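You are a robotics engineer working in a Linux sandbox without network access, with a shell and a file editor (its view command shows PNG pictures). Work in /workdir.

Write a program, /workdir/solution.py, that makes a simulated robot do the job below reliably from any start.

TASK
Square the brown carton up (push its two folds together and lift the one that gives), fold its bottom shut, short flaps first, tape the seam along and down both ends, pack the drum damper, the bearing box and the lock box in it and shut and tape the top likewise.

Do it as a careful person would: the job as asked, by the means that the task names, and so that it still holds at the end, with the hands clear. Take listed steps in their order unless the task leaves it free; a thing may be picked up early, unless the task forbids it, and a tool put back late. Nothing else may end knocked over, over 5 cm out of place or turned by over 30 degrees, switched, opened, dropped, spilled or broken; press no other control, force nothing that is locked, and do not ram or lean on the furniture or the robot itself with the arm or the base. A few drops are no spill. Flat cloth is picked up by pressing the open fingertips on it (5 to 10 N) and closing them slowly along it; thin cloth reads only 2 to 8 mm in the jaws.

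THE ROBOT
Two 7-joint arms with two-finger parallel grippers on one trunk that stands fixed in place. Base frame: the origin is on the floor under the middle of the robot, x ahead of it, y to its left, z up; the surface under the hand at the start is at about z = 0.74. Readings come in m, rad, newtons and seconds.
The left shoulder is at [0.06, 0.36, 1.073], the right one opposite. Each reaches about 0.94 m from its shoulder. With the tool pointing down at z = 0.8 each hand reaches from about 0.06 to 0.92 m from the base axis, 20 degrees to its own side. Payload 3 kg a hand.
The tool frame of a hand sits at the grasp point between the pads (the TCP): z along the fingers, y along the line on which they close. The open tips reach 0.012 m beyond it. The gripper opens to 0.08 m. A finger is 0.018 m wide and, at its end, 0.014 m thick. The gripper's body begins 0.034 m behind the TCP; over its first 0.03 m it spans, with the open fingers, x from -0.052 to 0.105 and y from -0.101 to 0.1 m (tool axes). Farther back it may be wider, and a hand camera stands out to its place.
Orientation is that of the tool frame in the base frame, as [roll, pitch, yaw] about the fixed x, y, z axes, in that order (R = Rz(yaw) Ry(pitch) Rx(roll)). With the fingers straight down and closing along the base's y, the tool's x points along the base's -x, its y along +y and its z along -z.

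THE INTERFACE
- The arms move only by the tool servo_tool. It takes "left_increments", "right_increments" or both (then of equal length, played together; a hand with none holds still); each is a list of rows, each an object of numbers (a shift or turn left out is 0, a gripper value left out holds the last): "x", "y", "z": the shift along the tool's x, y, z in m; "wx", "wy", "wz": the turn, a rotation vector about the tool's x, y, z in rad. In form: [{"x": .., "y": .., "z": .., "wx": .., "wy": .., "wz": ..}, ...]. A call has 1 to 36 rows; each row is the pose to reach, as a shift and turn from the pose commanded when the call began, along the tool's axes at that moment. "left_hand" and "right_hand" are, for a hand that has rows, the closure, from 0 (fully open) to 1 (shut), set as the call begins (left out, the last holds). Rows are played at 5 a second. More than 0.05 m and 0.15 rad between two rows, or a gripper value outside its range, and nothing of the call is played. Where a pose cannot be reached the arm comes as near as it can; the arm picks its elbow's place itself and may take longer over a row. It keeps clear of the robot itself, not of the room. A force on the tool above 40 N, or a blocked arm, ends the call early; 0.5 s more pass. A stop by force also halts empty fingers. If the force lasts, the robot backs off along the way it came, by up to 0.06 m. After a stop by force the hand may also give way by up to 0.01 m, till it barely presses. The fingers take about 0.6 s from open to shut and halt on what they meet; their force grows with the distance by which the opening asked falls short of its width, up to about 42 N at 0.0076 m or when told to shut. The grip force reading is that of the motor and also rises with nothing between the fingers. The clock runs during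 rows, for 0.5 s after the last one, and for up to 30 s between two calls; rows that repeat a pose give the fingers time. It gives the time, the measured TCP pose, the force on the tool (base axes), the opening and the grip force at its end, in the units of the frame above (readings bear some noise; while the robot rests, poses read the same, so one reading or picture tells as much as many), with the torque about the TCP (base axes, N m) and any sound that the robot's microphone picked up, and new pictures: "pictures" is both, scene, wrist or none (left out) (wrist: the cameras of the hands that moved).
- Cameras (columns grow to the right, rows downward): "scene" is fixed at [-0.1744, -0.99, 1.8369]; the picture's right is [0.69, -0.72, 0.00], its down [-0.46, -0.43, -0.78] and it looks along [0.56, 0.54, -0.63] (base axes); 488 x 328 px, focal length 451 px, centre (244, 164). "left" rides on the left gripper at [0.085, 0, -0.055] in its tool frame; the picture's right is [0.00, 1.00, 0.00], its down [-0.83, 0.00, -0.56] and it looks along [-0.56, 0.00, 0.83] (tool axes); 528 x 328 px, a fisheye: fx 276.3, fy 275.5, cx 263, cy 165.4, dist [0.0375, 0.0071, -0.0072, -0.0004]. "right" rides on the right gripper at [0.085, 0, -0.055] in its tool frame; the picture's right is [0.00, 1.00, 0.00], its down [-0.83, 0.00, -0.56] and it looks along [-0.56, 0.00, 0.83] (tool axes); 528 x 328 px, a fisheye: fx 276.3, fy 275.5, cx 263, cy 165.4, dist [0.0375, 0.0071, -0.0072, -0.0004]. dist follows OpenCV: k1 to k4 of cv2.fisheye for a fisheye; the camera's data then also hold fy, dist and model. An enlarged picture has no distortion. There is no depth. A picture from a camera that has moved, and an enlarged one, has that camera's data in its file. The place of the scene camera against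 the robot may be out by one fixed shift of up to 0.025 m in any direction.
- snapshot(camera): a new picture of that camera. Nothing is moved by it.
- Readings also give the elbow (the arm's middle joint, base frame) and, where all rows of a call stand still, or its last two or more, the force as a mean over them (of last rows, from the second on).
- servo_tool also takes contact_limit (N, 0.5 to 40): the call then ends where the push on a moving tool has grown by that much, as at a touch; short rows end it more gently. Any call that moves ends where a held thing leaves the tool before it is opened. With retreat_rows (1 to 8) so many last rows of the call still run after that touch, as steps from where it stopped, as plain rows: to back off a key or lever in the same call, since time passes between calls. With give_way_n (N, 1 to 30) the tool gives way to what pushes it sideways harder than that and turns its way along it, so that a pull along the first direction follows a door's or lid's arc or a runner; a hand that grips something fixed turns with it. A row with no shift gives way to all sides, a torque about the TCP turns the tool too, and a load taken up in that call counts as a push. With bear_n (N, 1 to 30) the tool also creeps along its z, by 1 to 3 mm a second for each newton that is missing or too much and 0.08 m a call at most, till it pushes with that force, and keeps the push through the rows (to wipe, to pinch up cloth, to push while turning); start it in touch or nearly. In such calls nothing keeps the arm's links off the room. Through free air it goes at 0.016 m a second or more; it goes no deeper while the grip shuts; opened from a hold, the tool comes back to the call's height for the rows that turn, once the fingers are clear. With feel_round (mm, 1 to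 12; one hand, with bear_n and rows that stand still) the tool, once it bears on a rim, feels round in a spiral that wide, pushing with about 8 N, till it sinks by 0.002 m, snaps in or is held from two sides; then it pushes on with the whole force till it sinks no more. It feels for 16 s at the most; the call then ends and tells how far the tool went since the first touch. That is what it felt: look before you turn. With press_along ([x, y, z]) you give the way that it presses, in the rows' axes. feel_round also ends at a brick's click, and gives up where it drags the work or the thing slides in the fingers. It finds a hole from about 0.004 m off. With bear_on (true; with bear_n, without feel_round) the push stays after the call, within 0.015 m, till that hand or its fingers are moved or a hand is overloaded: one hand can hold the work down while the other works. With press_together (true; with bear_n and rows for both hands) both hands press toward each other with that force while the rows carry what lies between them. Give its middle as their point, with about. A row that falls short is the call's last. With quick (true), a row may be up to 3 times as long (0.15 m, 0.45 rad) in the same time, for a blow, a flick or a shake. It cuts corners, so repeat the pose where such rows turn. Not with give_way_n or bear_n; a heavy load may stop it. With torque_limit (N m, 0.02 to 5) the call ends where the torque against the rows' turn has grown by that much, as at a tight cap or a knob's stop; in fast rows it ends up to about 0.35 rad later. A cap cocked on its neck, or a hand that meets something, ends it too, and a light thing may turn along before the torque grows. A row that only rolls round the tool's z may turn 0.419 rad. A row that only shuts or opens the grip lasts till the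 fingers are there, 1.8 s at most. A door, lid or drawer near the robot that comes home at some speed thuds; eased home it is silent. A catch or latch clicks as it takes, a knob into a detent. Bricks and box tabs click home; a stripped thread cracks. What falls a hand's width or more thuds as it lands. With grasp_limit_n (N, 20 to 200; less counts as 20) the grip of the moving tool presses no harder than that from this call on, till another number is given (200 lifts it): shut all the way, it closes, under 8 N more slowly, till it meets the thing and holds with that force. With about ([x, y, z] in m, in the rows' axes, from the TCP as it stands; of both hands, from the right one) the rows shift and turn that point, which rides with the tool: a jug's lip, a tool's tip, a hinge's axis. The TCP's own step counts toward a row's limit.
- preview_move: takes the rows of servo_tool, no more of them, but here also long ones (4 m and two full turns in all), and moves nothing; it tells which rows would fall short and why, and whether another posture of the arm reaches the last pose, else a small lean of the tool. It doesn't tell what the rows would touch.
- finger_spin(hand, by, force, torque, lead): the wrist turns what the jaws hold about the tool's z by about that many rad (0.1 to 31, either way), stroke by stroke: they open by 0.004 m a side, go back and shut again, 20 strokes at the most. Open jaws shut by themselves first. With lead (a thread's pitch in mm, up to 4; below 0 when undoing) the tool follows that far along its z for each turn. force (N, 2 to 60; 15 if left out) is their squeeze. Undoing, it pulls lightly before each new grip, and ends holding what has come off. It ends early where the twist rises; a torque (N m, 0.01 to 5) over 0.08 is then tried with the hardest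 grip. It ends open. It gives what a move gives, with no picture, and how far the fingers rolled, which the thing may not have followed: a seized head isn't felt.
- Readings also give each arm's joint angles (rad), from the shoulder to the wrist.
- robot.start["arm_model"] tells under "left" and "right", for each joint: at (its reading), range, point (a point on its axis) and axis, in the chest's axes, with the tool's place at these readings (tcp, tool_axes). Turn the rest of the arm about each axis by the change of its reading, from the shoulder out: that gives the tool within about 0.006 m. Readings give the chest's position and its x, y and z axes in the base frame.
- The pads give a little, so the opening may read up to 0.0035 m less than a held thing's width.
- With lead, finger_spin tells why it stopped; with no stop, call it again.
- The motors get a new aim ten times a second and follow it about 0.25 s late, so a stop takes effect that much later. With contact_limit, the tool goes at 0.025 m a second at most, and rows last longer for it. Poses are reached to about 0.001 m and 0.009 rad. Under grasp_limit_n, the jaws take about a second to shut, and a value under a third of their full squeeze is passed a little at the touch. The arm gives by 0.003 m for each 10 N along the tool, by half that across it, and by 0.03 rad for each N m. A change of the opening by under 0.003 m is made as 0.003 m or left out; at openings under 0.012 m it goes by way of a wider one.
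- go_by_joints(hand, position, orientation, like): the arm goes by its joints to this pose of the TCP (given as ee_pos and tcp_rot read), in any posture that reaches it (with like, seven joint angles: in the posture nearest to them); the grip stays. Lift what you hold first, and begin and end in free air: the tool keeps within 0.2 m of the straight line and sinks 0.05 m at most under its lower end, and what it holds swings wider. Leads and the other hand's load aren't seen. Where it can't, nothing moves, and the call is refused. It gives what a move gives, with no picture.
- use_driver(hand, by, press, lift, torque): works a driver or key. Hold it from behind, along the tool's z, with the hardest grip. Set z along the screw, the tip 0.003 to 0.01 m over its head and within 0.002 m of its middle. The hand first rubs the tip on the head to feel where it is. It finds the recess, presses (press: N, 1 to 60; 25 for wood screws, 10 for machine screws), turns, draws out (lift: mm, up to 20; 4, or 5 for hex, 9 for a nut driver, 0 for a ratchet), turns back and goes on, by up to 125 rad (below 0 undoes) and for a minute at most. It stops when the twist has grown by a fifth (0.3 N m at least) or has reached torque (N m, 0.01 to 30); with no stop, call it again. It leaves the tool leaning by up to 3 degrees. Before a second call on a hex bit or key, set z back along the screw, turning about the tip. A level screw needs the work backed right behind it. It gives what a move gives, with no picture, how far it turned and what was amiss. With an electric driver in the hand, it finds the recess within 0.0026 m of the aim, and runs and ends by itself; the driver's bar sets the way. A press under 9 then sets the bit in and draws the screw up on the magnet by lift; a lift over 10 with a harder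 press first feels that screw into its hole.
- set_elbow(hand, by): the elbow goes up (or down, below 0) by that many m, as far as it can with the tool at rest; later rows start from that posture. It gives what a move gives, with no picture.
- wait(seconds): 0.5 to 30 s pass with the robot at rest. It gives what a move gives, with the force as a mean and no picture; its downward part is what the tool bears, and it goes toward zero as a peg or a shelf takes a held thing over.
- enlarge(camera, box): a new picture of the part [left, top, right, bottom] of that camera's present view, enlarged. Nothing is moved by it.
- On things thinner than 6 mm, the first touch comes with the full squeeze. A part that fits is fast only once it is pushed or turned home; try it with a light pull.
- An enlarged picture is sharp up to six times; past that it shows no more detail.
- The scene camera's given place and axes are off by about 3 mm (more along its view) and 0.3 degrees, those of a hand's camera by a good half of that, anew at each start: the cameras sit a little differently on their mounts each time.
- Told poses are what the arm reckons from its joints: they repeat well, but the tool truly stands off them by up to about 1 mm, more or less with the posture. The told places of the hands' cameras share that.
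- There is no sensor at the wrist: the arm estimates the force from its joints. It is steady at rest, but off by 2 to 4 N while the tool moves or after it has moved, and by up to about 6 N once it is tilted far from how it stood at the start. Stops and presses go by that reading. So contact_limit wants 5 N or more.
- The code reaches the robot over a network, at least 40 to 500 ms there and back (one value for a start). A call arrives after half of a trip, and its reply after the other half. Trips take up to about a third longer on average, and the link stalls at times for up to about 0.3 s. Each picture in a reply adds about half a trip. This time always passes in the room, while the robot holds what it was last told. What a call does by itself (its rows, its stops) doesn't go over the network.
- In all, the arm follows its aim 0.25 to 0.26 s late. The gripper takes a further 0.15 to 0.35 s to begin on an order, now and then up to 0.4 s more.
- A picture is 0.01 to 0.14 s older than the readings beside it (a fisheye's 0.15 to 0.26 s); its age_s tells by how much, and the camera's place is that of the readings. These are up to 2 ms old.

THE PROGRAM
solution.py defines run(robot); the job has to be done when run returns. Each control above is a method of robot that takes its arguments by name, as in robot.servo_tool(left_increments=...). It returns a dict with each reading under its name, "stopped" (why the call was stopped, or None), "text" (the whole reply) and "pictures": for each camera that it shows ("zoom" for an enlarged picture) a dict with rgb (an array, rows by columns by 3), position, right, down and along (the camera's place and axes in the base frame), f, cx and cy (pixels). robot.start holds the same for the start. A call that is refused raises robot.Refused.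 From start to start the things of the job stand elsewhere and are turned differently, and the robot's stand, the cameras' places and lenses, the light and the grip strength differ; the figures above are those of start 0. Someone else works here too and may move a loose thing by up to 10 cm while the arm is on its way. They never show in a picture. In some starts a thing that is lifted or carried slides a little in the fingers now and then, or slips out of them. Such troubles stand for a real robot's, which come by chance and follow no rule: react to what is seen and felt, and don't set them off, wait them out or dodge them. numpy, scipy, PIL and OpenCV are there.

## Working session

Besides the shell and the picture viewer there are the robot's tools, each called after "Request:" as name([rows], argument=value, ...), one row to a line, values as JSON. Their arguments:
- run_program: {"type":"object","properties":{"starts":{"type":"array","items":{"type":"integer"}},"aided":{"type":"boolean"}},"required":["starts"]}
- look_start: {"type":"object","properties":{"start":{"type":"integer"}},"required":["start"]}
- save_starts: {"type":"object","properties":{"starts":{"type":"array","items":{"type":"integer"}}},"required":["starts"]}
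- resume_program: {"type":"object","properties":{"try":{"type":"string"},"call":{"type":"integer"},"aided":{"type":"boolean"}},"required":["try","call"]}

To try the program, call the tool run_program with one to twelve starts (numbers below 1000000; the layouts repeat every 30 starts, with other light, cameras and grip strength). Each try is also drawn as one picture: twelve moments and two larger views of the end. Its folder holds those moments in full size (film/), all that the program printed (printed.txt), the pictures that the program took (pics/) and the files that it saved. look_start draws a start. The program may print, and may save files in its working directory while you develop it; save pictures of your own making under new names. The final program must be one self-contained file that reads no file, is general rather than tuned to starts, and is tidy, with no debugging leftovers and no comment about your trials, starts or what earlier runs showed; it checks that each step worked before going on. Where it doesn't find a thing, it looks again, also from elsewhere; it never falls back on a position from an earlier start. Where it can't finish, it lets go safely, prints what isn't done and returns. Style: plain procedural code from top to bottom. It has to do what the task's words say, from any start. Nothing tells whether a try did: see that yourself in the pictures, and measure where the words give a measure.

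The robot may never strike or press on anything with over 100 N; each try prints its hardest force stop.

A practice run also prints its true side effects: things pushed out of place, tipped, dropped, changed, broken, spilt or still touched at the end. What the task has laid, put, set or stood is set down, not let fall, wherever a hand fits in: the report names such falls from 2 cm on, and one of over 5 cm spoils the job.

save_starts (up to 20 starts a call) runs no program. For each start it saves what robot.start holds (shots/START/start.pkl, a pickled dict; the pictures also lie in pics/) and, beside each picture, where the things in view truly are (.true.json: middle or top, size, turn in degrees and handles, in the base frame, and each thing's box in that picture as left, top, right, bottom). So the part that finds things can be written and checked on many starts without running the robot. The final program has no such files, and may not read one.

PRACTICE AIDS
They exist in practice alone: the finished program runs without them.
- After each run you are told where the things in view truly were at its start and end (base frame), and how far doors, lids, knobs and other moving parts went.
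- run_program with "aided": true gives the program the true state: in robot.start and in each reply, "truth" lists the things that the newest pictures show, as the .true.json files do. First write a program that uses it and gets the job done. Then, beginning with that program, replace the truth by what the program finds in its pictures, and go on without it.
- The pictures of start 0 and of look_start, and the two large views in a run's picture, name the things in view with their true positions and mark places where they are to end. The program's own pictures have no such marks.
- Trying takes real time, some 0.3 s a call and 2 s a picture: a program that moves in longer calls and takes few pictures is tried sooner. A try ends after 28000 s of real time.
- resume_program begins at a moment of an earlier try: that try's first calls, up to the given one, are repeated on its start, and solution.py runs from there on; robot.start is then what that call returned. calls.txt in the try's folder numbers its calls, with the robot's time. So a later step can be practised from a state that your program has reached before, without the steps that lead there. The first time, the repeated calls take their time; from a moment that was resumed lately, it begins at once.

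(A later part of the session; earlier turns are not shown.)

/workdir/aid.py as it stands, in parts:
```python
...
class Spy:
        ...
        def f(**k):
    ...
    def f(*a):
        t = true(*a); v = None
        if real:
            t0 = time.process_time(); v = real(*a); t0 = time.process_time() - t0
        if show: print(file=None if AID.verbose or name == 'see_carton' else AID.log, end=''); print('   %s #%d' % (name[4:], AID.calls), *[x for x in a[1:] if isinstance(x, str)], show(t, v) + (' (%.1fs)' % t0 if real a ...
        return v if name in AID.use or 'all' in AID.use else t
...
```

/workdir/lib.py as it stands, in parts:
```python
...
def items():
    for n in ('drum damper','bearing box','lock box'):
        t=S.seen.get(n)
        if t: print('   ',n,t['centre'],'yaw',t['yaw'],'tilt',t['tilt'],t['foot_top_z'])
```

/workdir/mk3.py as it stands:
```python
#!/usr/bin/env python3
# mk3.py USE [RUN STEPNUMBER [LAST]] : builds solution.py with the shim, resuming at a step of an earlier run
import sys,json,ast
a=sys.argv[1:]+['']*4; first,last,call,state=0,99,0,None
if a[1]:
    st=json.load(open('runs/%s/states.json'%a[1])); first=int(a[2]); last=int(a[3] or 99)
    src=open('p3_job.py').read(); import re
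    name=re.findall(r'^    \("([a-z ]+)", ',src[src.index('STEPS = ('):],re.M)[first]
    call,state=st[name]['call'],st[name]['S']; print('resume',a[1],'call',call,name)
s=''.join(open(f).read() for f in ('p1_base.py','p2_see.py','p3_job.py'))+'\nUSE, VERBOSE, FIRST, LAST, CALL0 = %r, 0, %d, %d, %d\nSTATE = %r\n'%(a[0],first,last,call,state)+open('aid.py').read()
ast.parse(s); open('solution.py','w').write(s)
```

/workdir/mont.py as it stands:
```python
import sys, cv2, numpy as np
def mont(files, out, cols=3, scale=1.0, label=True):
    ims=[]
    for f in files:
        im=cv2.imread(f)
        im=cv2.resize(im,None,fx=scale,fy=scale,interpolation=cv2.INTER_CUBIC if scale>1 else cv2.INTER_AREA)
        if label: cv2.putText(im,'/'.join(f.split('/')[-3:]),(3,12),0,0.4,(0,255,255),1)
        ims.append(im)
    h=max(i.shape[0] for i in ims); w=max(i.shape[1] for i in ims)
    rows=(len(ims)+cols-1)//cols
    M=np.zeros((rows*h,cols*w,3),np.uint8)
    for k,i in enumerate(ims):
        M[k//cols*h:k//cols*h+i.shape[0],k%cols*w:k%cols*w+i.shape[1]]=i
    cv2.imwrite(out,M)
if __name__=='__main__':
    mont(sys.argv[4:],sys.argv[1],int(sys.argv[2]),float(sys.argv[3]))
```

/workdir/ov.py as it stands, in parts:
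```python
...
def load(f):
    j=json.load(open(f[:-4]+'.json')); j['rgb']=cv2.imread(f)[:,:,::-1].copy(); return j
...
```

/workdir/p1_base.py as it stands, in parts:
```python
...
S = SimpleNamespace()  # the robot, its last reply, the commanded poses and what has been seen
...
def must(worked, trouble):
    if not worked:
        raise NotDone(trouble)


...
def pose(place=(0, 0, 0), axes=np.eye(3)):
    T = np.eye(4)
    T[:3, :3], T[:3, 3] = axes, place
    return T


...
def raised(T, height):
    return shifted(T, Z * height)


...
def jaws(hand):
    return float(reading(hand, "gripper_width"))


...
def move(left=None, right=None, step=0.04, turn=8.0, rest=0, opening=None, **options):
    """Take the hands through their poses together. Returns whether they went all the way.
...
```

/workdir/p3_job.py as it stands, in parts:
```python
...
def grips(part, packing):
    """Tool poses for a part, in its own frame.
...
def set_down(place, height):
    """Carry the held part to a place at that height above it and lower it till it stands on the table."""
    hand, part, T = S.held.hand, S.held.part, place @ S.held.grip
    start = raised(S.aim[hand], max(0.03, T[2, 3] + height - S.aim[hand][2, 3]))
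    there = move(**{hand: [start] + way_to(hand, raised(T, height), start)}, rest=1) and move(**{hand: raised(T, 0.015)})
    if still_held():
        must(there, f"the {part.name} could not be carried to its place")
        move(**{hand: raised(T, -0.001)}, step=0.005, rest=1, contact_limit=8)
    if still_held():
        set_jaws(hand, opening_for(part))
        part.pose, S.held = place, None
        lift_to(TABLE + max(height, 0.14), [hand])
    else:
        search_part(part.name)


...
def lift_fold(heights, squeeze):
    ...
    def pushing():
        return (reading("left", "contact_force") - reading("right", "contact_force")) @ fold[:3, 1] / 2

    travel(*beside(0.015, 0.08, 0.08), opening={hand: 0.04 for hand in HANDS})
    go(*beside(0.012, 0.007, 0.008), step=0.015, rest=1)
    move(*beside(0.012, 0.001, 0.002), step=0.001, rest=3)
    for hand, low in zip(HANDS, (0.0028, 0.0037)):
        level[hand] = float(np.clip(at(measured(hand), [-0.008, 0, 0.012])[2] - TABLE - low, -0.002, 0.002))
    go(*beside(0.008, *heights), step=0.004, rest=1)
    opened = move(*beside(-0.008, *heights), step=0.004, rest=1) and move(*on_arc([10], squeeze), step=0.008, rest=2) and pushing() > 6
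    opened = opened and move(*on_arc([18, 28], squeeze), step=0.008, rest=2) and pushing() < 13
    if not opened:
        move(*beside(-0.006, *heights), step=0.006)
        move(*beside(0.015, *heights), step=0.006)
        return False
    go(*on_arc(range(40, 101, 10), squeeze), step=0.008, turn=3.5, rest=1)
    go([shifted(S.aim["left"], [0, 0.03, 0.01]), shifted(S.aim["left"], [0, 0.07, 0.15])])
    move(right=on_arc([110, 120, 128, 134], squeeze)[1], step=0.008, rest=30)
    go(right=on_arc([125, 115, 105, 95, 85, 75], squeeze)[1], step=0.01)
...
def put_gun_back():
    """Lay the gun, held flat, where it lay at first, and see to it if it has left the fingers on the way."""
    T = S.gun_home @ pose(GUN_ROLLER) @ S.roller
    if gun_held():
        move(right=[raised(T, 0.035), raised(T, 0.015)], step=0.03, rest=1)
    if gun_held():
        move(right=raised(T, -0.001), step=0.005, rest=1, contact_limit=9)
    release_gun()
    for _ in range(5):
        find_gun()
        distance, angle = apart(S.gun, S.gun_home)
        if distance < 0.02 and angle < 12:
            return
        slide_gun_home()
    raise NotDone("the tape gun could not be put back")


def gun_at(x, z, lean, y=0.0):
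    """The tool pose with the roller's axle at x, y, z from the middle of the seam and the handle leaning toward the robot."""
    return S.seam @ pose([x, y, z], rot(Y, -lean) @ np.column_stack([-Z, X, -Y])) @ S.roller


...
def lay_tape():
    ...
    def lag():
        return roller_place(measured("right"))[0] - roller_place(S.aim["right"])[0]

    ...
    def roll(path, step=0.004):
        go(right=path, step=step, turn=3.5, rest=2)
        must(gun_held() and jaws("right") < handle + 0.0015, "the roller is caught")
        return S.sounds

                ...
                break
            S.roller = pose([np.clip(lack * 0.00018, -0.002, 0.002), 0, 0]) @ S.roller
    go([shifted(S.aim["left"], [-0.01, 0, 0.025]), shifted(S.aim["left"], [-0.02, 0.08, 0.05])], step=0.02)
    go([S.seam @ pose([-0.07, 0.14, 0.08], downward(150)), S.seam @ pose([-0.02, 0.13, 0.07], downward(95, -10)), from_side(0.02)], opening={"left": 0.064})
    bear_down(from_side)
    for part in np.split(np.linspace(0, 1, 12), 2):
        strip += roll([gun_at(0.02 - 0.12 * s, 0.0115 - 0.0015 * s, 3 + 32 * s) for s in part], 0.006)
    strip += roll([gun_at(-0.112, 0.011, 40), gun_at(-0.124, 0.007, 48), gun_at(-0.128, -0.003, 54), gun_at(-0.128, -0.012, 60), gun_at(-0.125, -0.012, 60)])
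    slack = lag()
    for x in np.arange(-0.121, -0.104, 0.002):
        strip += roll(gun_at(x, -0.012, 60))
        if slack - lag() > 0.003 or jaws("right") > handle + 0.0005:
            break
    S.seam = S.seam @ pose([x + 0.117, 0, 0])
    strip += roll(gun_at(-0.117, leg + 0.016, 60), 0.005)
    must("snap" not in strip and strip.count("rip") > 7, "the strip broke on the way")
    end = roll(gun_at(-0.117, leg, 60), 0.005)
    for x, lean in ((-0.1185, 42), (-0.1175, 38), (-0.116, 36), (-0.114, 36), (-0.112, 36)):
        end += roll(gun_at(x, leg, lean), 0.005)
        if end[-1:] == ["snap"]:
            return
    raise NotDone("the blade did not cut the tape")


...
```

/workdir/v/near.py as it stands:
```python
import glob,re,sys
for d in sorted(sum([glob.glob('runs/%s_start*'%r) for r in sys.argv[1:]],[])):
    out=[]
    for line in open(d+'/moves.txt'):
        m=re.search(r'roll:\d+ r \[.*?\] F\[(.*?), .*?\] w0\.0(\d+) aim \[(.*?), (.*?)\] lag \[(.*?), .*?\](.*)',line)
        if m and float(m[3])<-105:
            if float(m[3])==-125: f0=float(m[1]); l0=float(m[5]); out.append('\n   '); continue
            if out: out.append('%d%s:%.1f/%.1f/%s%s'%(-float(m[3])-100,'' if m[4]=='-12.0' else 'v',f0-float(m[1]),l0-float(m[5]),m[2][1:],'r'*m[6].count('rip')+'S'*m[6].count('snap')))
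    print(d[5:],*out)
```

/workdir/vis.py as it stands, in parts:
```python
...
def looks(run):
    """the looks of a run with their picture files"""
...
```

```bash
cd /workdir && grep -E "lift_fold" runs/060_start73/moves.txt | sed -E 's/w0\.0[0-9]+//g' | cut -c1-170; grep -E "flat #|carton #|  ! " runs/060_start73/seen.txt | cut -c1-200; echo; for s in 69 74 76; do echo "-- $s"; grep -E "  ! |False" runs/060_start$s/seen.txt | cut -c1-170; done; grep "tape #" runs/060*/seen.txt | awk '{print $1,$4,$5,$6}' | sed 's/runs.060_//; s/.seen.txt//'
```

```text
#58 t104 lift_fold:850 l [0.6581, 0.0471, 0.83] F[-1.0, 2.0, 1.0]  r [0.6571, -0.362, 0.8297] F[-0.0, 2.0, -1.0] 
#59 t106 lift_fold:851 l [0.658, 0.0438, 0.757] F[-0.0, 4.0, 1.0]  r [0.6572, -0.3586, 0.7576] F[1.0, 1.0, 2.0] 
#60 t108 lift_fold:852 l [0.6584, 0.0435, 0.7532] F[-2.0, 5.0, 6.0]  r [0.6572, -0.3584, 0.7538] F[2.0, 2.0, 7.0] 
#61 t110 lift_fold:855 l [0.6581, 0.0395, 0.7542] F[-3.0, 5.0, 2.0]  r [0.6571, -0.3541, 0.7601] F[-0.0, -1.0, -1.0] 
#62 t112 lift_fold:856 l [0.6601, 0.0326, 0.7543] F[-2.0, 23.0, 3.0]  r [0.6578, -0.3481, 0.7611] F[1.0, -19.0, 1.0] 
#63 t113 lift_fold:856 l [0.661, 0.0325, 0.7542] F[-3.0, 31.0, 6.0]  r [0.6581, -0.3456, 0.7826] F[2.0, -24.0, 4.0] 
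#64 t116 lift_fold:857 l [0.6594, 0.0329, 0.7541] F[-0.0, 15.0, 2.0]  r [0.658, -0.3303, 0.8261] F[1.0, -12.0, 3.0] 
#65 t119 lift_fold:859 l [0.6602, 0.0328, 0.7541] F[-1.0, 18.0, 4.0]  r [0.6577, -0.3476, 0.7612] F[0.0, -13.0, 4.0] 
#66 t120 lift_fold:860 l [0.658, 0.0457, 0.7546] F[-3.0, 3.0, -1.0]  r [0.6574, -0.3614, 0.7598] F[1.0, -1.0, 0.0] 
#72 t128 lift_fold:850 l [0.6584, 0.0447, 0.8302] F[-2.0, 4.0, 1.0]  r [0.6583, -0.3628, 0.8305] F[0.0, 1.0, 0.0] 
#73 t130 lift_fold:851 l [0.6588, 0.0422, 0.7579] F[-1.0, 2.0, 2.0]  r [0.6581, -0.3591, 0.7581] F[0.0, -2.0, 1.0] 
#74 t133 lift_fold:852 l [0.6587, 0.0422, 0.753] F[-1.0, 4.0, 7.0]  r [0.6581, -0.3595, 0.7537] F[-1.0, -1.0, 5.0] 
#75 t134 lift_fold:855 l [0.6591, 0.038, 0.7544] F[-1.0, 4.0, 1.0]  r [0.6576, -0.3555, 0.7591] F[-0.0, -1.0, -2.0] 
#76 t136 lift_fold:856 l [0.6613, 0.0313, 0.7542] F[-1.0, 22.0, 5.0]  r [0.6584, -0.3494, 0.7604] F[1.0, -19.0, -0.0] 
#77 t138 lift_fold:856 l [0.6625, 0.0307, 0.7544] F[-1.0, 34.0, 6.0]  r [0.6597, -0.3468, 0.7836] F[1.0, -30.0, 4.0] 
#78 t140 lift_fold:857 l [0.6605, 0.0314, 0.754] F[-2.0, 15.0, 3.0]  r [0.659, -0.3315, 0.8268] F[2.0, -12.0, 2.0] 
#79 t143 lift_fold:859 l [0.661, 0.032, 0.754] F[-2.0, 18.0, 4.0]  r [0.6584, -0.3486, 0.7603] F[2.0, -13.0, 3.0] 
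#80 t144 lift_fold:860 l [0.6589, 0.0443, 0.7545] F[-2.0, 4.0, 2.0]  r [0.6579, -0.3618, 0.7589] F[2.0, -0.0, -2.0] 
#86 t152 lift_fold:850 l [0.6573, 0.0434, 0.8308] F[-2.0, 2.0, 2.0]  r [0.6588, -0.3649, 0.8301] F[1.0, 1.0, -0.0] 
#87 t154 lift_fold:851 l [0.6574, 0.0398, 0.7567] F[-1.0, 2.0, 1.0]  r [0.6581, -0.3622, 0.7576] F[0.0, -1.0, 1.0] 
#88 t157 lift_fold:852 l [0.6577, 0.0395, 0.7531] F[-2.0, 4.0, 6.0]  r [0.6584, -0.3619, 0.7538] F[-2.0, -1.0, 5.0] 
#89 t158 lift_fold:855 l [0.6572, 0.0359, 0.7559] F[-2.0, 3.0, -1.0]  r [0.6585, -0.358, 0.7609] F[-0.0, 1.0, -1.0] 
#90 t160 lift_fold:856 l [0.6592, 0.0287, 0.7546] F[-2.0, 19.0, 2.0]  r [0.6585, -0.3513, 0.7618] F[2.0, -17.0, 2.0] 
#91 t161 lift_fold:856 l [0.6603, 0.0283, 0.7544] F[-4.0, 32.0, 3.0]  r [0.66, -0.3483, 0.7842] F[-0.0, -29.0, 6.0] 
#92 t164 lift_fold:857 l [0.6584, 0.0282, 0.7544] F[-1.0, 11.0, -1.0]  r [0.6593, -0.3336, 0.8262] F[1.0, -9.0, 2.0] 
#93 t170 lift_fold:862 l [0.659, 0.0819, 0.7568] F[-4.0, 21.0, 6.0]  r [0.66, -0.1831, 0.9009] F[1.0, -15.0, 4.0] 
#94 t172 lift_fold:863 l [0.6568, 0.144, 0.904] F[-1.0, 2.0, 1.0] 
#95 t180 lift_fold:864 r [0.6578, -0.099, 0.8587] F[0.0, 0.0, 1.0] 
#96 t182 lift_fold:864 r [0.6578, -0.099, 0.8587] F[0.0, 0.0, 1.0] 
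#97 t186 lift_fold:865 r [0.658, -0.2388, 0.8967] F[1.0, 2.0, -1.0] 
#98 t187 lift_fold:866 r [0.6577, -0.2795, 0.9468] F[2.0, 1.0, -2.0] 
   flat #4 true [0.736, -0.185] -6 err [1.3, -2.6] mm 0.1 deg
   flat #47 true [0.736, -0.185] -6 err [1.0, -0.2] mm 0.1 deg
   flat #57 true [0.655, -0.155] 0 err [2.2, -2.0] mm 0.0 deg
   flat #71 true [0.655, -0.157] 0 err [2.9, -1.5] mm 0.0 deg
   flat #85 true [0.655, -0.159] 0 err [2.3, -1.9] mm 0.3 deg
   carton #102 None dz -0.0464 tip 0.4 short [0.0, 0.0] other [0.0, 0.0, 0.0, -0.0]
   carton #106 None dz -0.0461 tip 0.7 short [0.0, 0.0] other [None, 0.0, 0.0, None]

-- 69
  ! #160 ['put_gun_back:1229', 'tape_seam:1371'] stopped in row 5 (right hand): the force on the tool passed its limit at 40 N (the readings are from after the stop); the
-- 74
   tape #173 False #####....................... ###############............. 
  ! #333 ['lower_into_carton:1122', 'pack:1137'] stopped in row 6 (left hand): the held thing left the tool; the commanded pose is now the measured one
   inside #341 lock box False ([0.093, 0.266, -0.084], -22.0, 0) seen False
  ! #368 ['lower_into_carton:1122', 'pack:1137'] stopped in row 14 (left hand): the held thing left the tool; the commanded pose is now the measured one
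   inside #376 lock box False ([-0.002, 0.269, -0.084], -14.0, 0) seen False
-- 76
   tape #197 False ##########.................. ##############.............. 
   tape #463 False #####......###############.. #########################... 
start63: True .###############............ ###############.............
start63: True ###########################. ##########################..
start68: True ################............ ###############.............
start68: True ###########################. ###########################.
start69: True ###############............. ##############..............
start69: True ##########################.. ##########################..
start72: True .###############............ ##############..............
start72: True .##########################. #########################...
start74: False #####....................... ###############.............
start74: True .###############............ ###############.............
start74: True ##########################.. ##########################..
start75: True .###############............ ################............
start75: True ###########################. ###########################.
start76: False ##########.................. ##############..............
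start76: True ###############............. ##############..............
start76: False #####......###############.. #########################...
start76: True ##########################.. #########################...
```

```bash
cd /workdir && cat > v/sq.py <<'E'
import glob,re,sys
for d in sorted(sum([glob.glob('runs/%s_start*'%r) for r in sys.argv[1:]],[])):
    L=[l for l in open(d+'/moves.txt') if 'lift_fold' in l]
    out=[]
    for l in L[4:12]:
        F=[eval(x) for x in re.findall(r'F(\[.*?\])',l)]
        out.append('/'.join('%d,%d'%(f[1],f[2]) for f in F))
    print(d[6:].replace('_start','/'),len(L),*out,sep=' | ')
E
python3 v/sq.py 055 057 059 060; python3 mont.py m.png 3 0.8 $(ls runs/060_start73/film/*.png | sed -n '7,12p')
```

```text
55/32 | 13 | 17,0/-17,0 | 25,2/-25,1 | 10,0/-10,2 | 5,-3/-5,7 | 0,-3 | -2,6 | -2,6 | 0,-1
55/35 | 13 | 16,4/-15,0 | 24,4/-23,3 | 10,1/-8,1 | 4,0/-4,7 | 1,0 | -2,2 | -2,2 | -1,0
55/36 | 13 | 14,2/-15,1 | 22,3/-24,2 | 8,0/-10,4 | 2,-1/-6,9 | -2,-1 | -2,6 | -2,6 | -1,2
55/38 | 13 | 17,2/-18,0 | 24,3/-25,0 | 8,1/-10,0 | 2,2/-4,6 | -2,1 | -3,4 | -3,4 | 0,-2
55/39 | 13 | 14,1/-15,-1 | 21,1/-23,0 | 6,0/-8,-1 | 2,-2/-3,6 | -2,-1 | -2,5 | -1,5 | 0,-1
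55/41 | 13 | 14,2/-15,-2 | 24,3/-21,2 | 7,2/-6,-1 | 1,0/-4,8 | 0,0 | -1,1 | -1,2 | 1,0
55/42 | 13 | 15,2/-16,1 | 23,3/-23,2 | 8,0/-9,1 | 2,-2/-4,6 | 0,1 | -3,5 | -3,5 | -1,-1
55/48 | 13 | 15,3/-16,0 | 22,4/-23,3 | 7,3/-8,2 | 2,-1/-4,8 | 0,0 | -2,4 | -2,4 | 0,2
57/30 | 13 | 13,4/-12,0 | 21,5/-19,3 | 6,2/-3,1 | 4,0/-2,10 | -2,0 | 1,0 | 1,0 | 2,0
57/31 | 13 | 18,2/-19,0 | 26,4/-26,2 | 12,1/-10,1 | 5,-1/-5,7 | 0,0 | -4,4 | -3,4 | 0,0
57/33 | 0
57/34 | 13 | 17,2/-18,0 | 26,3/-22,1 | 12,1/-9,2 | 5,-2/-2,7 | 2,-1 | -1,2 | -1,2 | 0,0
57/36 | 13 | 15,2/-17,2 | 23,3/-22,3 | 8,0/-10,2 | 1,-1/-6,9 | -1,-1 | -2,2 | -2,2 | 0,2
57/37 | 13 | 18,5/-17,0 | 26,4/-24,2 | 10,2/-8,4 | 5,0/-2,6 | 0,0 | 0,6 | 0,6 | 3,0
57/41 | 13 | 15,3/-17,-3 | 23,2/-24,1 | 8,0/-10,1 | 2,-2/-5,7 | -1,0 | -2,3 | -2,3 | 2,0
57/49 | 13 | 16,3/-15,0 | 24,4/-22,1 | 9,1/-9,2 | 4,-1/-4,5 | 0,0 | -1,3 | -1,3 | 0,-1
59/60 | 13 | 15,1/-15,0 | 24,3/-22,4 | 9,0/-7,3 | 4,-2/-4,8 | -2,-1 | -2,6 | -2,6 | 2,0
59/62 | 13 | 19,2/-18,0 | 27,1/-25,2 | 13,-1/-10,1 | 5,-1/-4,6 | 0,-1 | -2,5 | -2,5 | 1,-1
59/63 | 0
59/65 | 13 | 16,4/-17,0 | 23,4/-23,2 | 9,2/-8,3 | 3,0/-3,9 | 0,0 | -3,5 | -3,5 | 0,2
59/68 | 13 | 16,4/-18,-1 | 24,5/-23,1 | 9,2/-9,1 | 4,-2/-4,8 | 0,0 | -1,5 | -1,5 | 0,-1
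59/69 | 13 | 14,2/-17,-1 | 22,3/-24,3 | 9,1/-9,3 | 3,2/-3,8 | -2,0 | -1,4 | -1,4 | 0,0
59/70 | 13 | 17,4/-17,0 | 25,6/-22,4 | 10,2/-8,2 | 2,0/-4,7 | 0,0 | -2,6 | -2,6 | 1,0
59/72 | 0
60/63 | 13 | 17,2/-17,-1 | 25,3/-24,2 | 9,1/-8,1 | 5,0/-5,7 | 1,-1 | -1,0 | -1,0 | 0,0
60/68 | 13 | 15,4/-16,0 | 23,3/-22,1 | 9,0/-8,0 | 3,1/-3,6 | 0,1 | 0,1 | 0,1 | 1,-1
60/69 | 13 | 14,1/-14,0 | 22,3/-22,2 | 7,1/-8,2 | 2,2/-3,10 | -1,1 | 0,2 | 0,2 | 0,-1
60/72 | 13 | 19,2/-18,0 | 26,3/-25,3 | 10,0/-10,4 | 2,-1/-7,6 | -1,-1 | -3,5 | -3,5 | -1,1
60/73 | 31 | 23,3/-19,1 | 31,6/-24,4 | 15,2/-12,3 | 18,4/-13,4 | 3,-1/-1,0 | 4,1/1,0 | 2,2/-2,1 | 4,7/-1,5
60/74 | 13 | 16,2/-18,2 | 26,4/-24,1 | 10,0/-8,1 | 7,1/-6,10 | 2,0 | -4,4 | -4,4 | 0,1
60/75 | 13 | 16,1/-15,0 | 25,1/-22,1 | 10,0/-9,2 | 6,-1/-3,7 | 1,-1 | 0,4 | 0,5 | 0,-1
60/76 | 13 | 15,4/-17,0 | 23,5/-23,2 | 8,0/-10,2 | 4,0/-6,9 | -1,0 | -4,6 | -3,6 | 0,1
```

View /workdir/m.png

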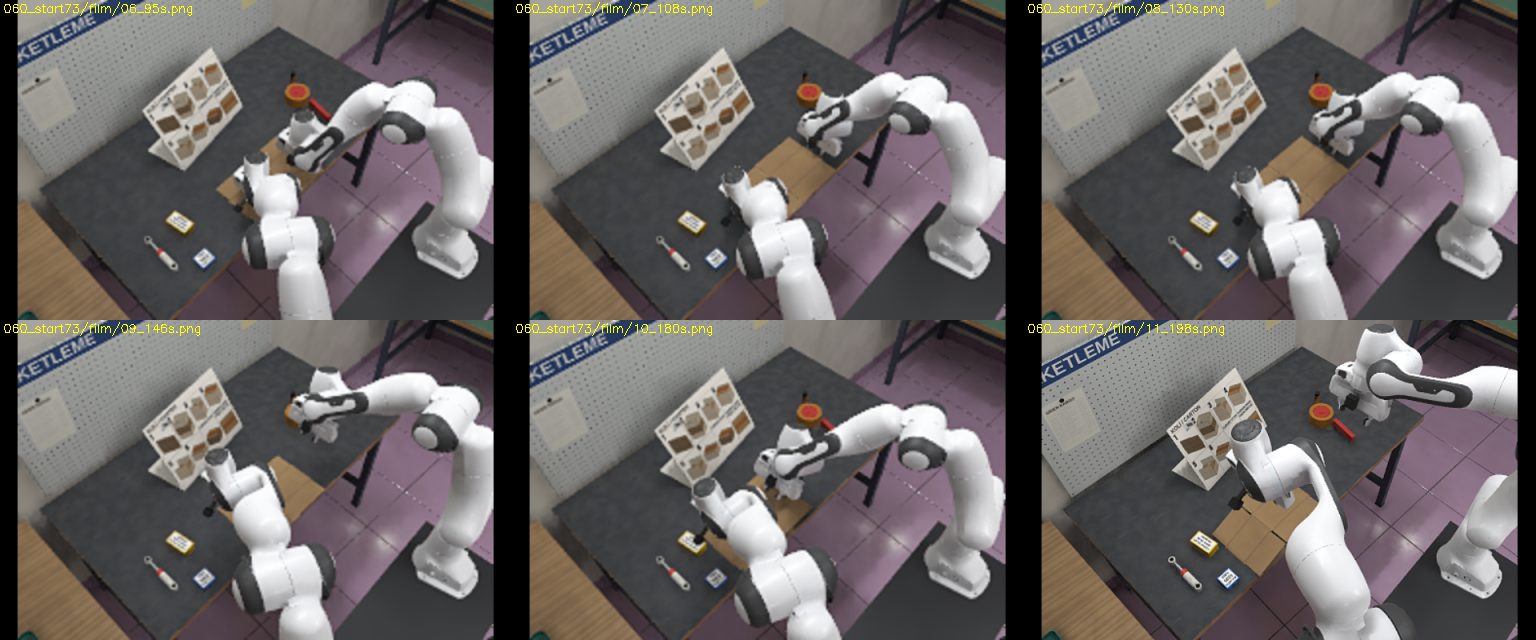

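```bash
cd /workdir && cat > solution.py <<'E'
import cv2, numpy as np
def run(robot):
    r = robot.enlarge(camera="scene", box=[170, 90, 350, 240])
    t = r.get("truth"); t = t.get("things", t) if isinstance(t, dict) else t
    for a in t or []:
        if "wall" in a["name"] or a["name"] == "brown carton": print(a["name"], a["centre"], a.get("now"), a.get("tilt"))
    ims = [r["pictures"]["zoom"]["rgb"]] + [robot.snapshot(camera=c)["pictures"][c]["rgb"] for c in ("left", "right")]
    cv2.imwrite("jam.png", np.hstack([cv2.resize(i, (int(i.shape[1] * 400 / i.shape[0]), 400)) for i in ims])[:, :, ::-1])
E
```

```text
(no output)
```

Request:
resume_program(try="060_start73", call=93, aided=true)

```text
start 73: the program ran to its end; ended at 171 s after 3 calls; force stops 0; side effects: wj carton right is still touched; wj carton left is still touched; picture: runs/061_start73/film.png
truly, at the start (base frame, m): brown carton middle [0.744, -0.11, 0.742], turned -96.0 degrees; drum damper middle [0.643, 0.064, 0.753], turned -1.0 degrees; brown carton inside top [0.7, -0.105, 0.818], turned -96.0 degrees; bearing box middle [0.621, 0.185, 0.752], turned -97.0 degrees; lock box middle [0.758, 0.219, 0.759], turned 8.0 degrees; brown carton back bottom flap middle [0.639, -0.25, 0.751], turned to 0.0 degrees (shut 90.0, open 0.0); brown carton back wall middle [0.728, -0.259, 0.751], turned to 178.0 degrees (shut 90.0, open 0.0); brown carton front bottom flap middle [0.656, -0.101, 0.742], turned to 0.0 degrees (shut 90.0, open 0.0); brown carton left bottom flap middle [0.663, -0.071, 0.748], turned to 0.0 degrees (shut 90.0, open 0.0); brown carton left wall middle [0.747, -0.08, 0.748], turned to 2.0 degrees (shut 90.0, open 0.0); brown carton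 back top flap middle [0.816, -0.269, 0.751], turned to 0.0 degrees (shut 90.0, open 0.0); brown carton front top flap middle [0.832, -0.12, 0.742], turned to 0.0 degrees (shut 90.0, open 0.0); brown carton left top flap middle [0.832, -0.089, 0.748], turned to 0.0 degrees (shut 90.0, open 0.0)
truly, at the end (base frame, m): brown carton middle [0.657, -0.062, 0.768], turned -90.0 degrees; drum damper middle [0.723, 0.34, 0.753], turned 0.0 degrees; bearing box middle [0.599, 0.25, 0.752], turned 89.0 degrees; lock box middle [0.758, 0.219, 0.759], turned 8.0 degrees; brown carton right wall middle [0.657, -0.168, 0.871], turned to 73.3 degrees (shut 90.0, open 0.0); brown carton left wall middle [0.657, 0.039, 0.818], turned to 73.3 degrees (shut 90.0, open 0.0); brown carton right top flap middle [0.742, -0.168, 0.871], turned to -0.0 degrees (shut 90.0, open 0.0); brown carton right bottom flap middle [0.572, -0.168, 0.871], turned to 0.1 degrees (shut 90.0, open 0.0); brown carton left top flap middle [0.742, 0.039, 0.818], turned to 0.0 degrees (shut 90.0, open 0.0); brown carton left bottom flap middle [0.572, 0.039, 0.818], turned to 0.0 degrees (shut 90.0, open 0.0); brown carton back wall middle [0.657, -0.066, 0.921], turned to 106.7 degrees (shut 90.0, open 0.0); brown carton back top flap middle [0.746, -0.066, 0.921], turned to 0.0 degrees (shut 90.0, open 0.0); brown carton back bottom flap middle [0.568, -0.066, 0.921], turned to 0.0 degrees (shut 90.0, open 0.0); brown carton front top flap middle [0.746, -0.062, 0.768], turned to 0.0 degrees (shut 90.0, open 0.0); brown carton front bottom flap middle [0.568, -0.062, 0.768], turned to 0.1 degrees (shut 90.0, open 0.0); leaflet middle [1.069, -0.143, 0.873], turned -79.0 degrees
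truly, parts that move: brown carton back bottom flap turns from 90 (shut) to 0 (open) degrees: 0 at the start, 0 to 0 on the way, 0 at the end; brown carton back wall turns from 90 (shut) to 0 (open) degrees: 178 at the start, 106.6 to 178 on the way, 106.7 at the end; brown carton front bottom flap turns from 90 (shut) to 0 (open) degrees: 0 at the start, 0 to 0.1 on the way, 0.1 at the end; brown carton left bottom flap turns from 90 (shut) to 0 (open) degrees: 0 at the start, 0 to 0 on the way, 0 at the end; brown carton left wall turns from 90 (shut) to 0 (open) degrees: 2 at the start, 2 to 73.4 on the way, 73.3 at the end; brown carton back top flap turns from 90 (shut) to 0 (open) degrees: 0 at the start, 0 to 0 on the way, 0 at the end; brown carton front top flap turns from 90 (shut) to 0 (open) degrees: 0 at the start, 0 to 0 on the way, 0 at the end; brown carton left top flap turns from 90 (shut) to 0 (open) degrees: 0 at the start, 0 to 0 on the way, 0 at the end
brown carton [0.657, -0.062, 0.768] None 14
brown carton left wall [0.657, 0.039, 0.818] 73.4 None
brown carton back wall [0.657, -0.067, 0.921] 106.6 None
```

```bash
cd /workdir && python3 - <<'E'
import json
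for l in json.load(open('runs/060_start73/looks.json')):
    w=[(n[13:],t['now']) for n,t in l['truth'].items() if n.endswith('wall')]
    if w and l['call']>50: print(l['call'],w[:2])
E
python3 v/near.py 060 | cut -c1-215; awk '/^#(15[4-9]|16[0-3]) /' runs/060_start69/moves.txt | cut -c1-150
```

```text
57 [('left wall', 2.0), ('right wall', 2.0)]
71 [('left wall', 3.0), ('right wall', 3.0)]
85 [('left wall', 4.0), ('right wall', 4.0)]
102 [('left wall', 22.2), ('back wall', 157.8)]
106 [('left wall', 22.2), ('back wall', 157.8)]
060_start63 
    21:0.7/0.5/20 19:2.7/1.2/20r 17:3.6/2.0/20 15:4.9/2.4/20 13:5.3/3.0/21 11:5.4/3.0/23r 9:5.6/4.0/25 17v:3.5/2.6/27r 17v:4.5/2.5/27 18v:3.1/0.5/27S 
    21:1.8/0.9/20 19:3.7/2.4/20 17:5.8/3.3/20r 17v:4.8/3.4/20r 17v:5.4/3.1/20rS 18v:4.0/0.7/20S
060_start68 
    21:0.4/0.1/18 19:1.8/1.8/18 17:2.9/2.7/20r 15:4.7/3.5/20 17v:3.7/2.7/21r 17v:2.6/2.6/21r 18v:0.7/0.4/21S 
    21:3.2/1.6/18r 19:5.4/3.1/18 17v:2.9/2.7/20r 17v:5.9/2.6/20rS 18v:2.8/0.4/20S
060_start69 
    21:3.5/2.8/20r 19:4.5/3.9/20 17v:2.7/3.1/20r 17v:2.8/2.8/20r 18v:1.7/0.9/20S 
    21:3.9/1.2/20 19:5.5/2.2/20r 17:7.0/3.6/20 17v:5.5/3.0/20r 17v:5.5/3.2/20rrS 18v:3.6/1.5/20S
060_start72 
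    21:0.7/-0.1/18 19:2.4/1.4/18 17:4.4/2.1/18r 15:5.1/3.3/18 17v:4.8/2.7/18r 17v:4.9/2.5/18r 18v:3.1/0.7/18S 
    21:-0.2/-0.1/18 19:2.5/1.6/18r 17:4.3/2.5/18 15:5.5/3.8/18 17v:5.2/3.7/18r 17v:4.0/3.7/18rS 18v:2.7/2.2/18S
060_start73
060_start74 
    21:4.2/2.0/18 19:5.8/3.0/18r 17:7.0/4.0/18 17v:4.3/3.7/18 17v:1.5/3.4/18 18v:3.3/1.3/18S 
    21:1.7/1.1/18 19:3.4/2.9/18 17:5.4/3.2/18r 17v:3.8/3.1/18r 17v:3.6/2.9/18r 18v:3.1/1.2/18 17v:5.3/3.8/18S 
    21:4.2/2.9/18r 19:6.3/4.2/18 17v:4.5/3.9/18r 17v:4.6/3.7/18rrS 18v:1.8/1.9/18S
060_start75 
    21:2.3/1.5/19 19:4.5/2.8/19r 17:6.2/3.7/19 17v:2.8/3.6/19r 17v:3.4/3.1/19r 18v:1.9/1.1/19S 
    21:3.3/2.7/19r 19:5.4/3.8/19 17v:2.6/3.3/19r 17v:3.9/3.5/19rrS 18v:2.3/1.6/19S
060_start76 
    21:-1.0/0.4/18 19:-0.8/0.2/18 17:1.4/1.1/18 15:2.7/1.9/18 13:2.7/2.3/22r 11:3.6/2.4/26r 17v:1.1/1.9/26 17v:1.2/1.8/26 18v:2.2/-0.5/26S 
    21:0.4/-0.4/18 19:0.7/0.6/18 17:2.6/1.4/18 15:4.0/2.2/22r 13:4.0/2.0/26r 17v:3.8/1.6/26 17v:0.5/1.5/26r 18v:0.3/-0.6/26S 
    21:1.0/0.5/18 19:1.4/0.8/18 17:3.9/2.3/18 15:4.8/3.1/22r 17v:3.7/2.8/22 17v:2.8/2.5/22 18v:3.9/0.6/22S 
    21:0.9/0.5/18 19:3.7/2.0/18 17:4.6/2.9/18r 15:5.3/3.8/22 17v:3.8/3.1/22r 17v:3.0/2.8/22 18v:2.4/1.2/26S
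#154 t296 withdraw_gun:1277 r [0.4205, -0.2401, 1.0313] F[-2.0, 0.0, -5.0] w0.0220 Q4 [-0.44, -0.39, 0.27, 2.84, 1.51, 1.42, -0.08]
#156 t303 withdraw_gun:1279 r [0.6341, -0.3776, 0.8055] F[-0.0, 1.0, -4.0] w0.0220
#158 t305 tape_seam:1370 l [0.6571, 0.077, 1.0787] F[-1.0, -3.0, 1.0] w0.0641
#159 t308 put_gun_back:1227 r [0.7513, -0.5504, 0.7837] F[0.0, -0.0, -6.0] w0.0220
#160 t309 put_gun_back:1229 r [0.7514, -0.5511, 0.7698] F[-0.0, 0.0, -3.0] w0.0220 stopped in row 5 (right hand): the force on the tool passed its lim
#161 t311 set_jaws:219 r [0.7518, -0.5508, 0.7705] F[1.0, 0.0, 2.0] w0.0479
#162 t313 lift_to:244 r [0.7513, -0.5504, 0.9397] F[1.0, 1.0, -1.0] w0.0479
#163 t314 find_gun:1161 r [0.6873, -0.5215, 0.9675] F[1.0, -0.0, -0.0] w0.0799
```

```bash
cd /workdir && python3 - <<'E'
s=open('p3_job.py').read()
s=s.replace("and pushing() < 13","and pushing() < 20")
old=s[s.index('    slack = lag()\n    for x in np.arange(-0.121'):s.index('    for x, lean in ((-0.1185, 42)')]
new='''    slack = lag()
    for x in np.arange(-0.121, -0.104, 0.002):
        strip += roll(gun_at(x, -0.012, 60))
        if slack - lag() > 0.003 or jaws("right") > handle + 0.0009:
            break
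    S.seam = S.seam @ pose([x + 0.12, 0, 0])
    strip += roll(gun_at(-0.118, leg + 0.016, 60))
    must("snap" not in strip and strip.count("rip") > 7, "the strip broke on the way")
    end = roll(gun_at(-0.117, leg, 60))
'''
s=s.replace(old,new)
s=s.replace('jaws("right") < handle + 0.0015','jaws("right") < handle + 0.0023')
s=s.replace("move(right=raised(T, -0.001), step=0.005, rest=1, contact_limit=9)","move(right=raised(T, -0.001), step=0.002, rest=1, contact_limit=9)")
s=s.replace("move(**{hand: raised(T, -0.001)}, step=0.005, rest=1, contact_limit=8)","move(**{hand: raised(T, -0.001)}, step=0.003, rest=1, contact_limit=8)")
open('p3_job.py','w').write(s)
E
python3 mk3.py all
```

```text
(no output)
```

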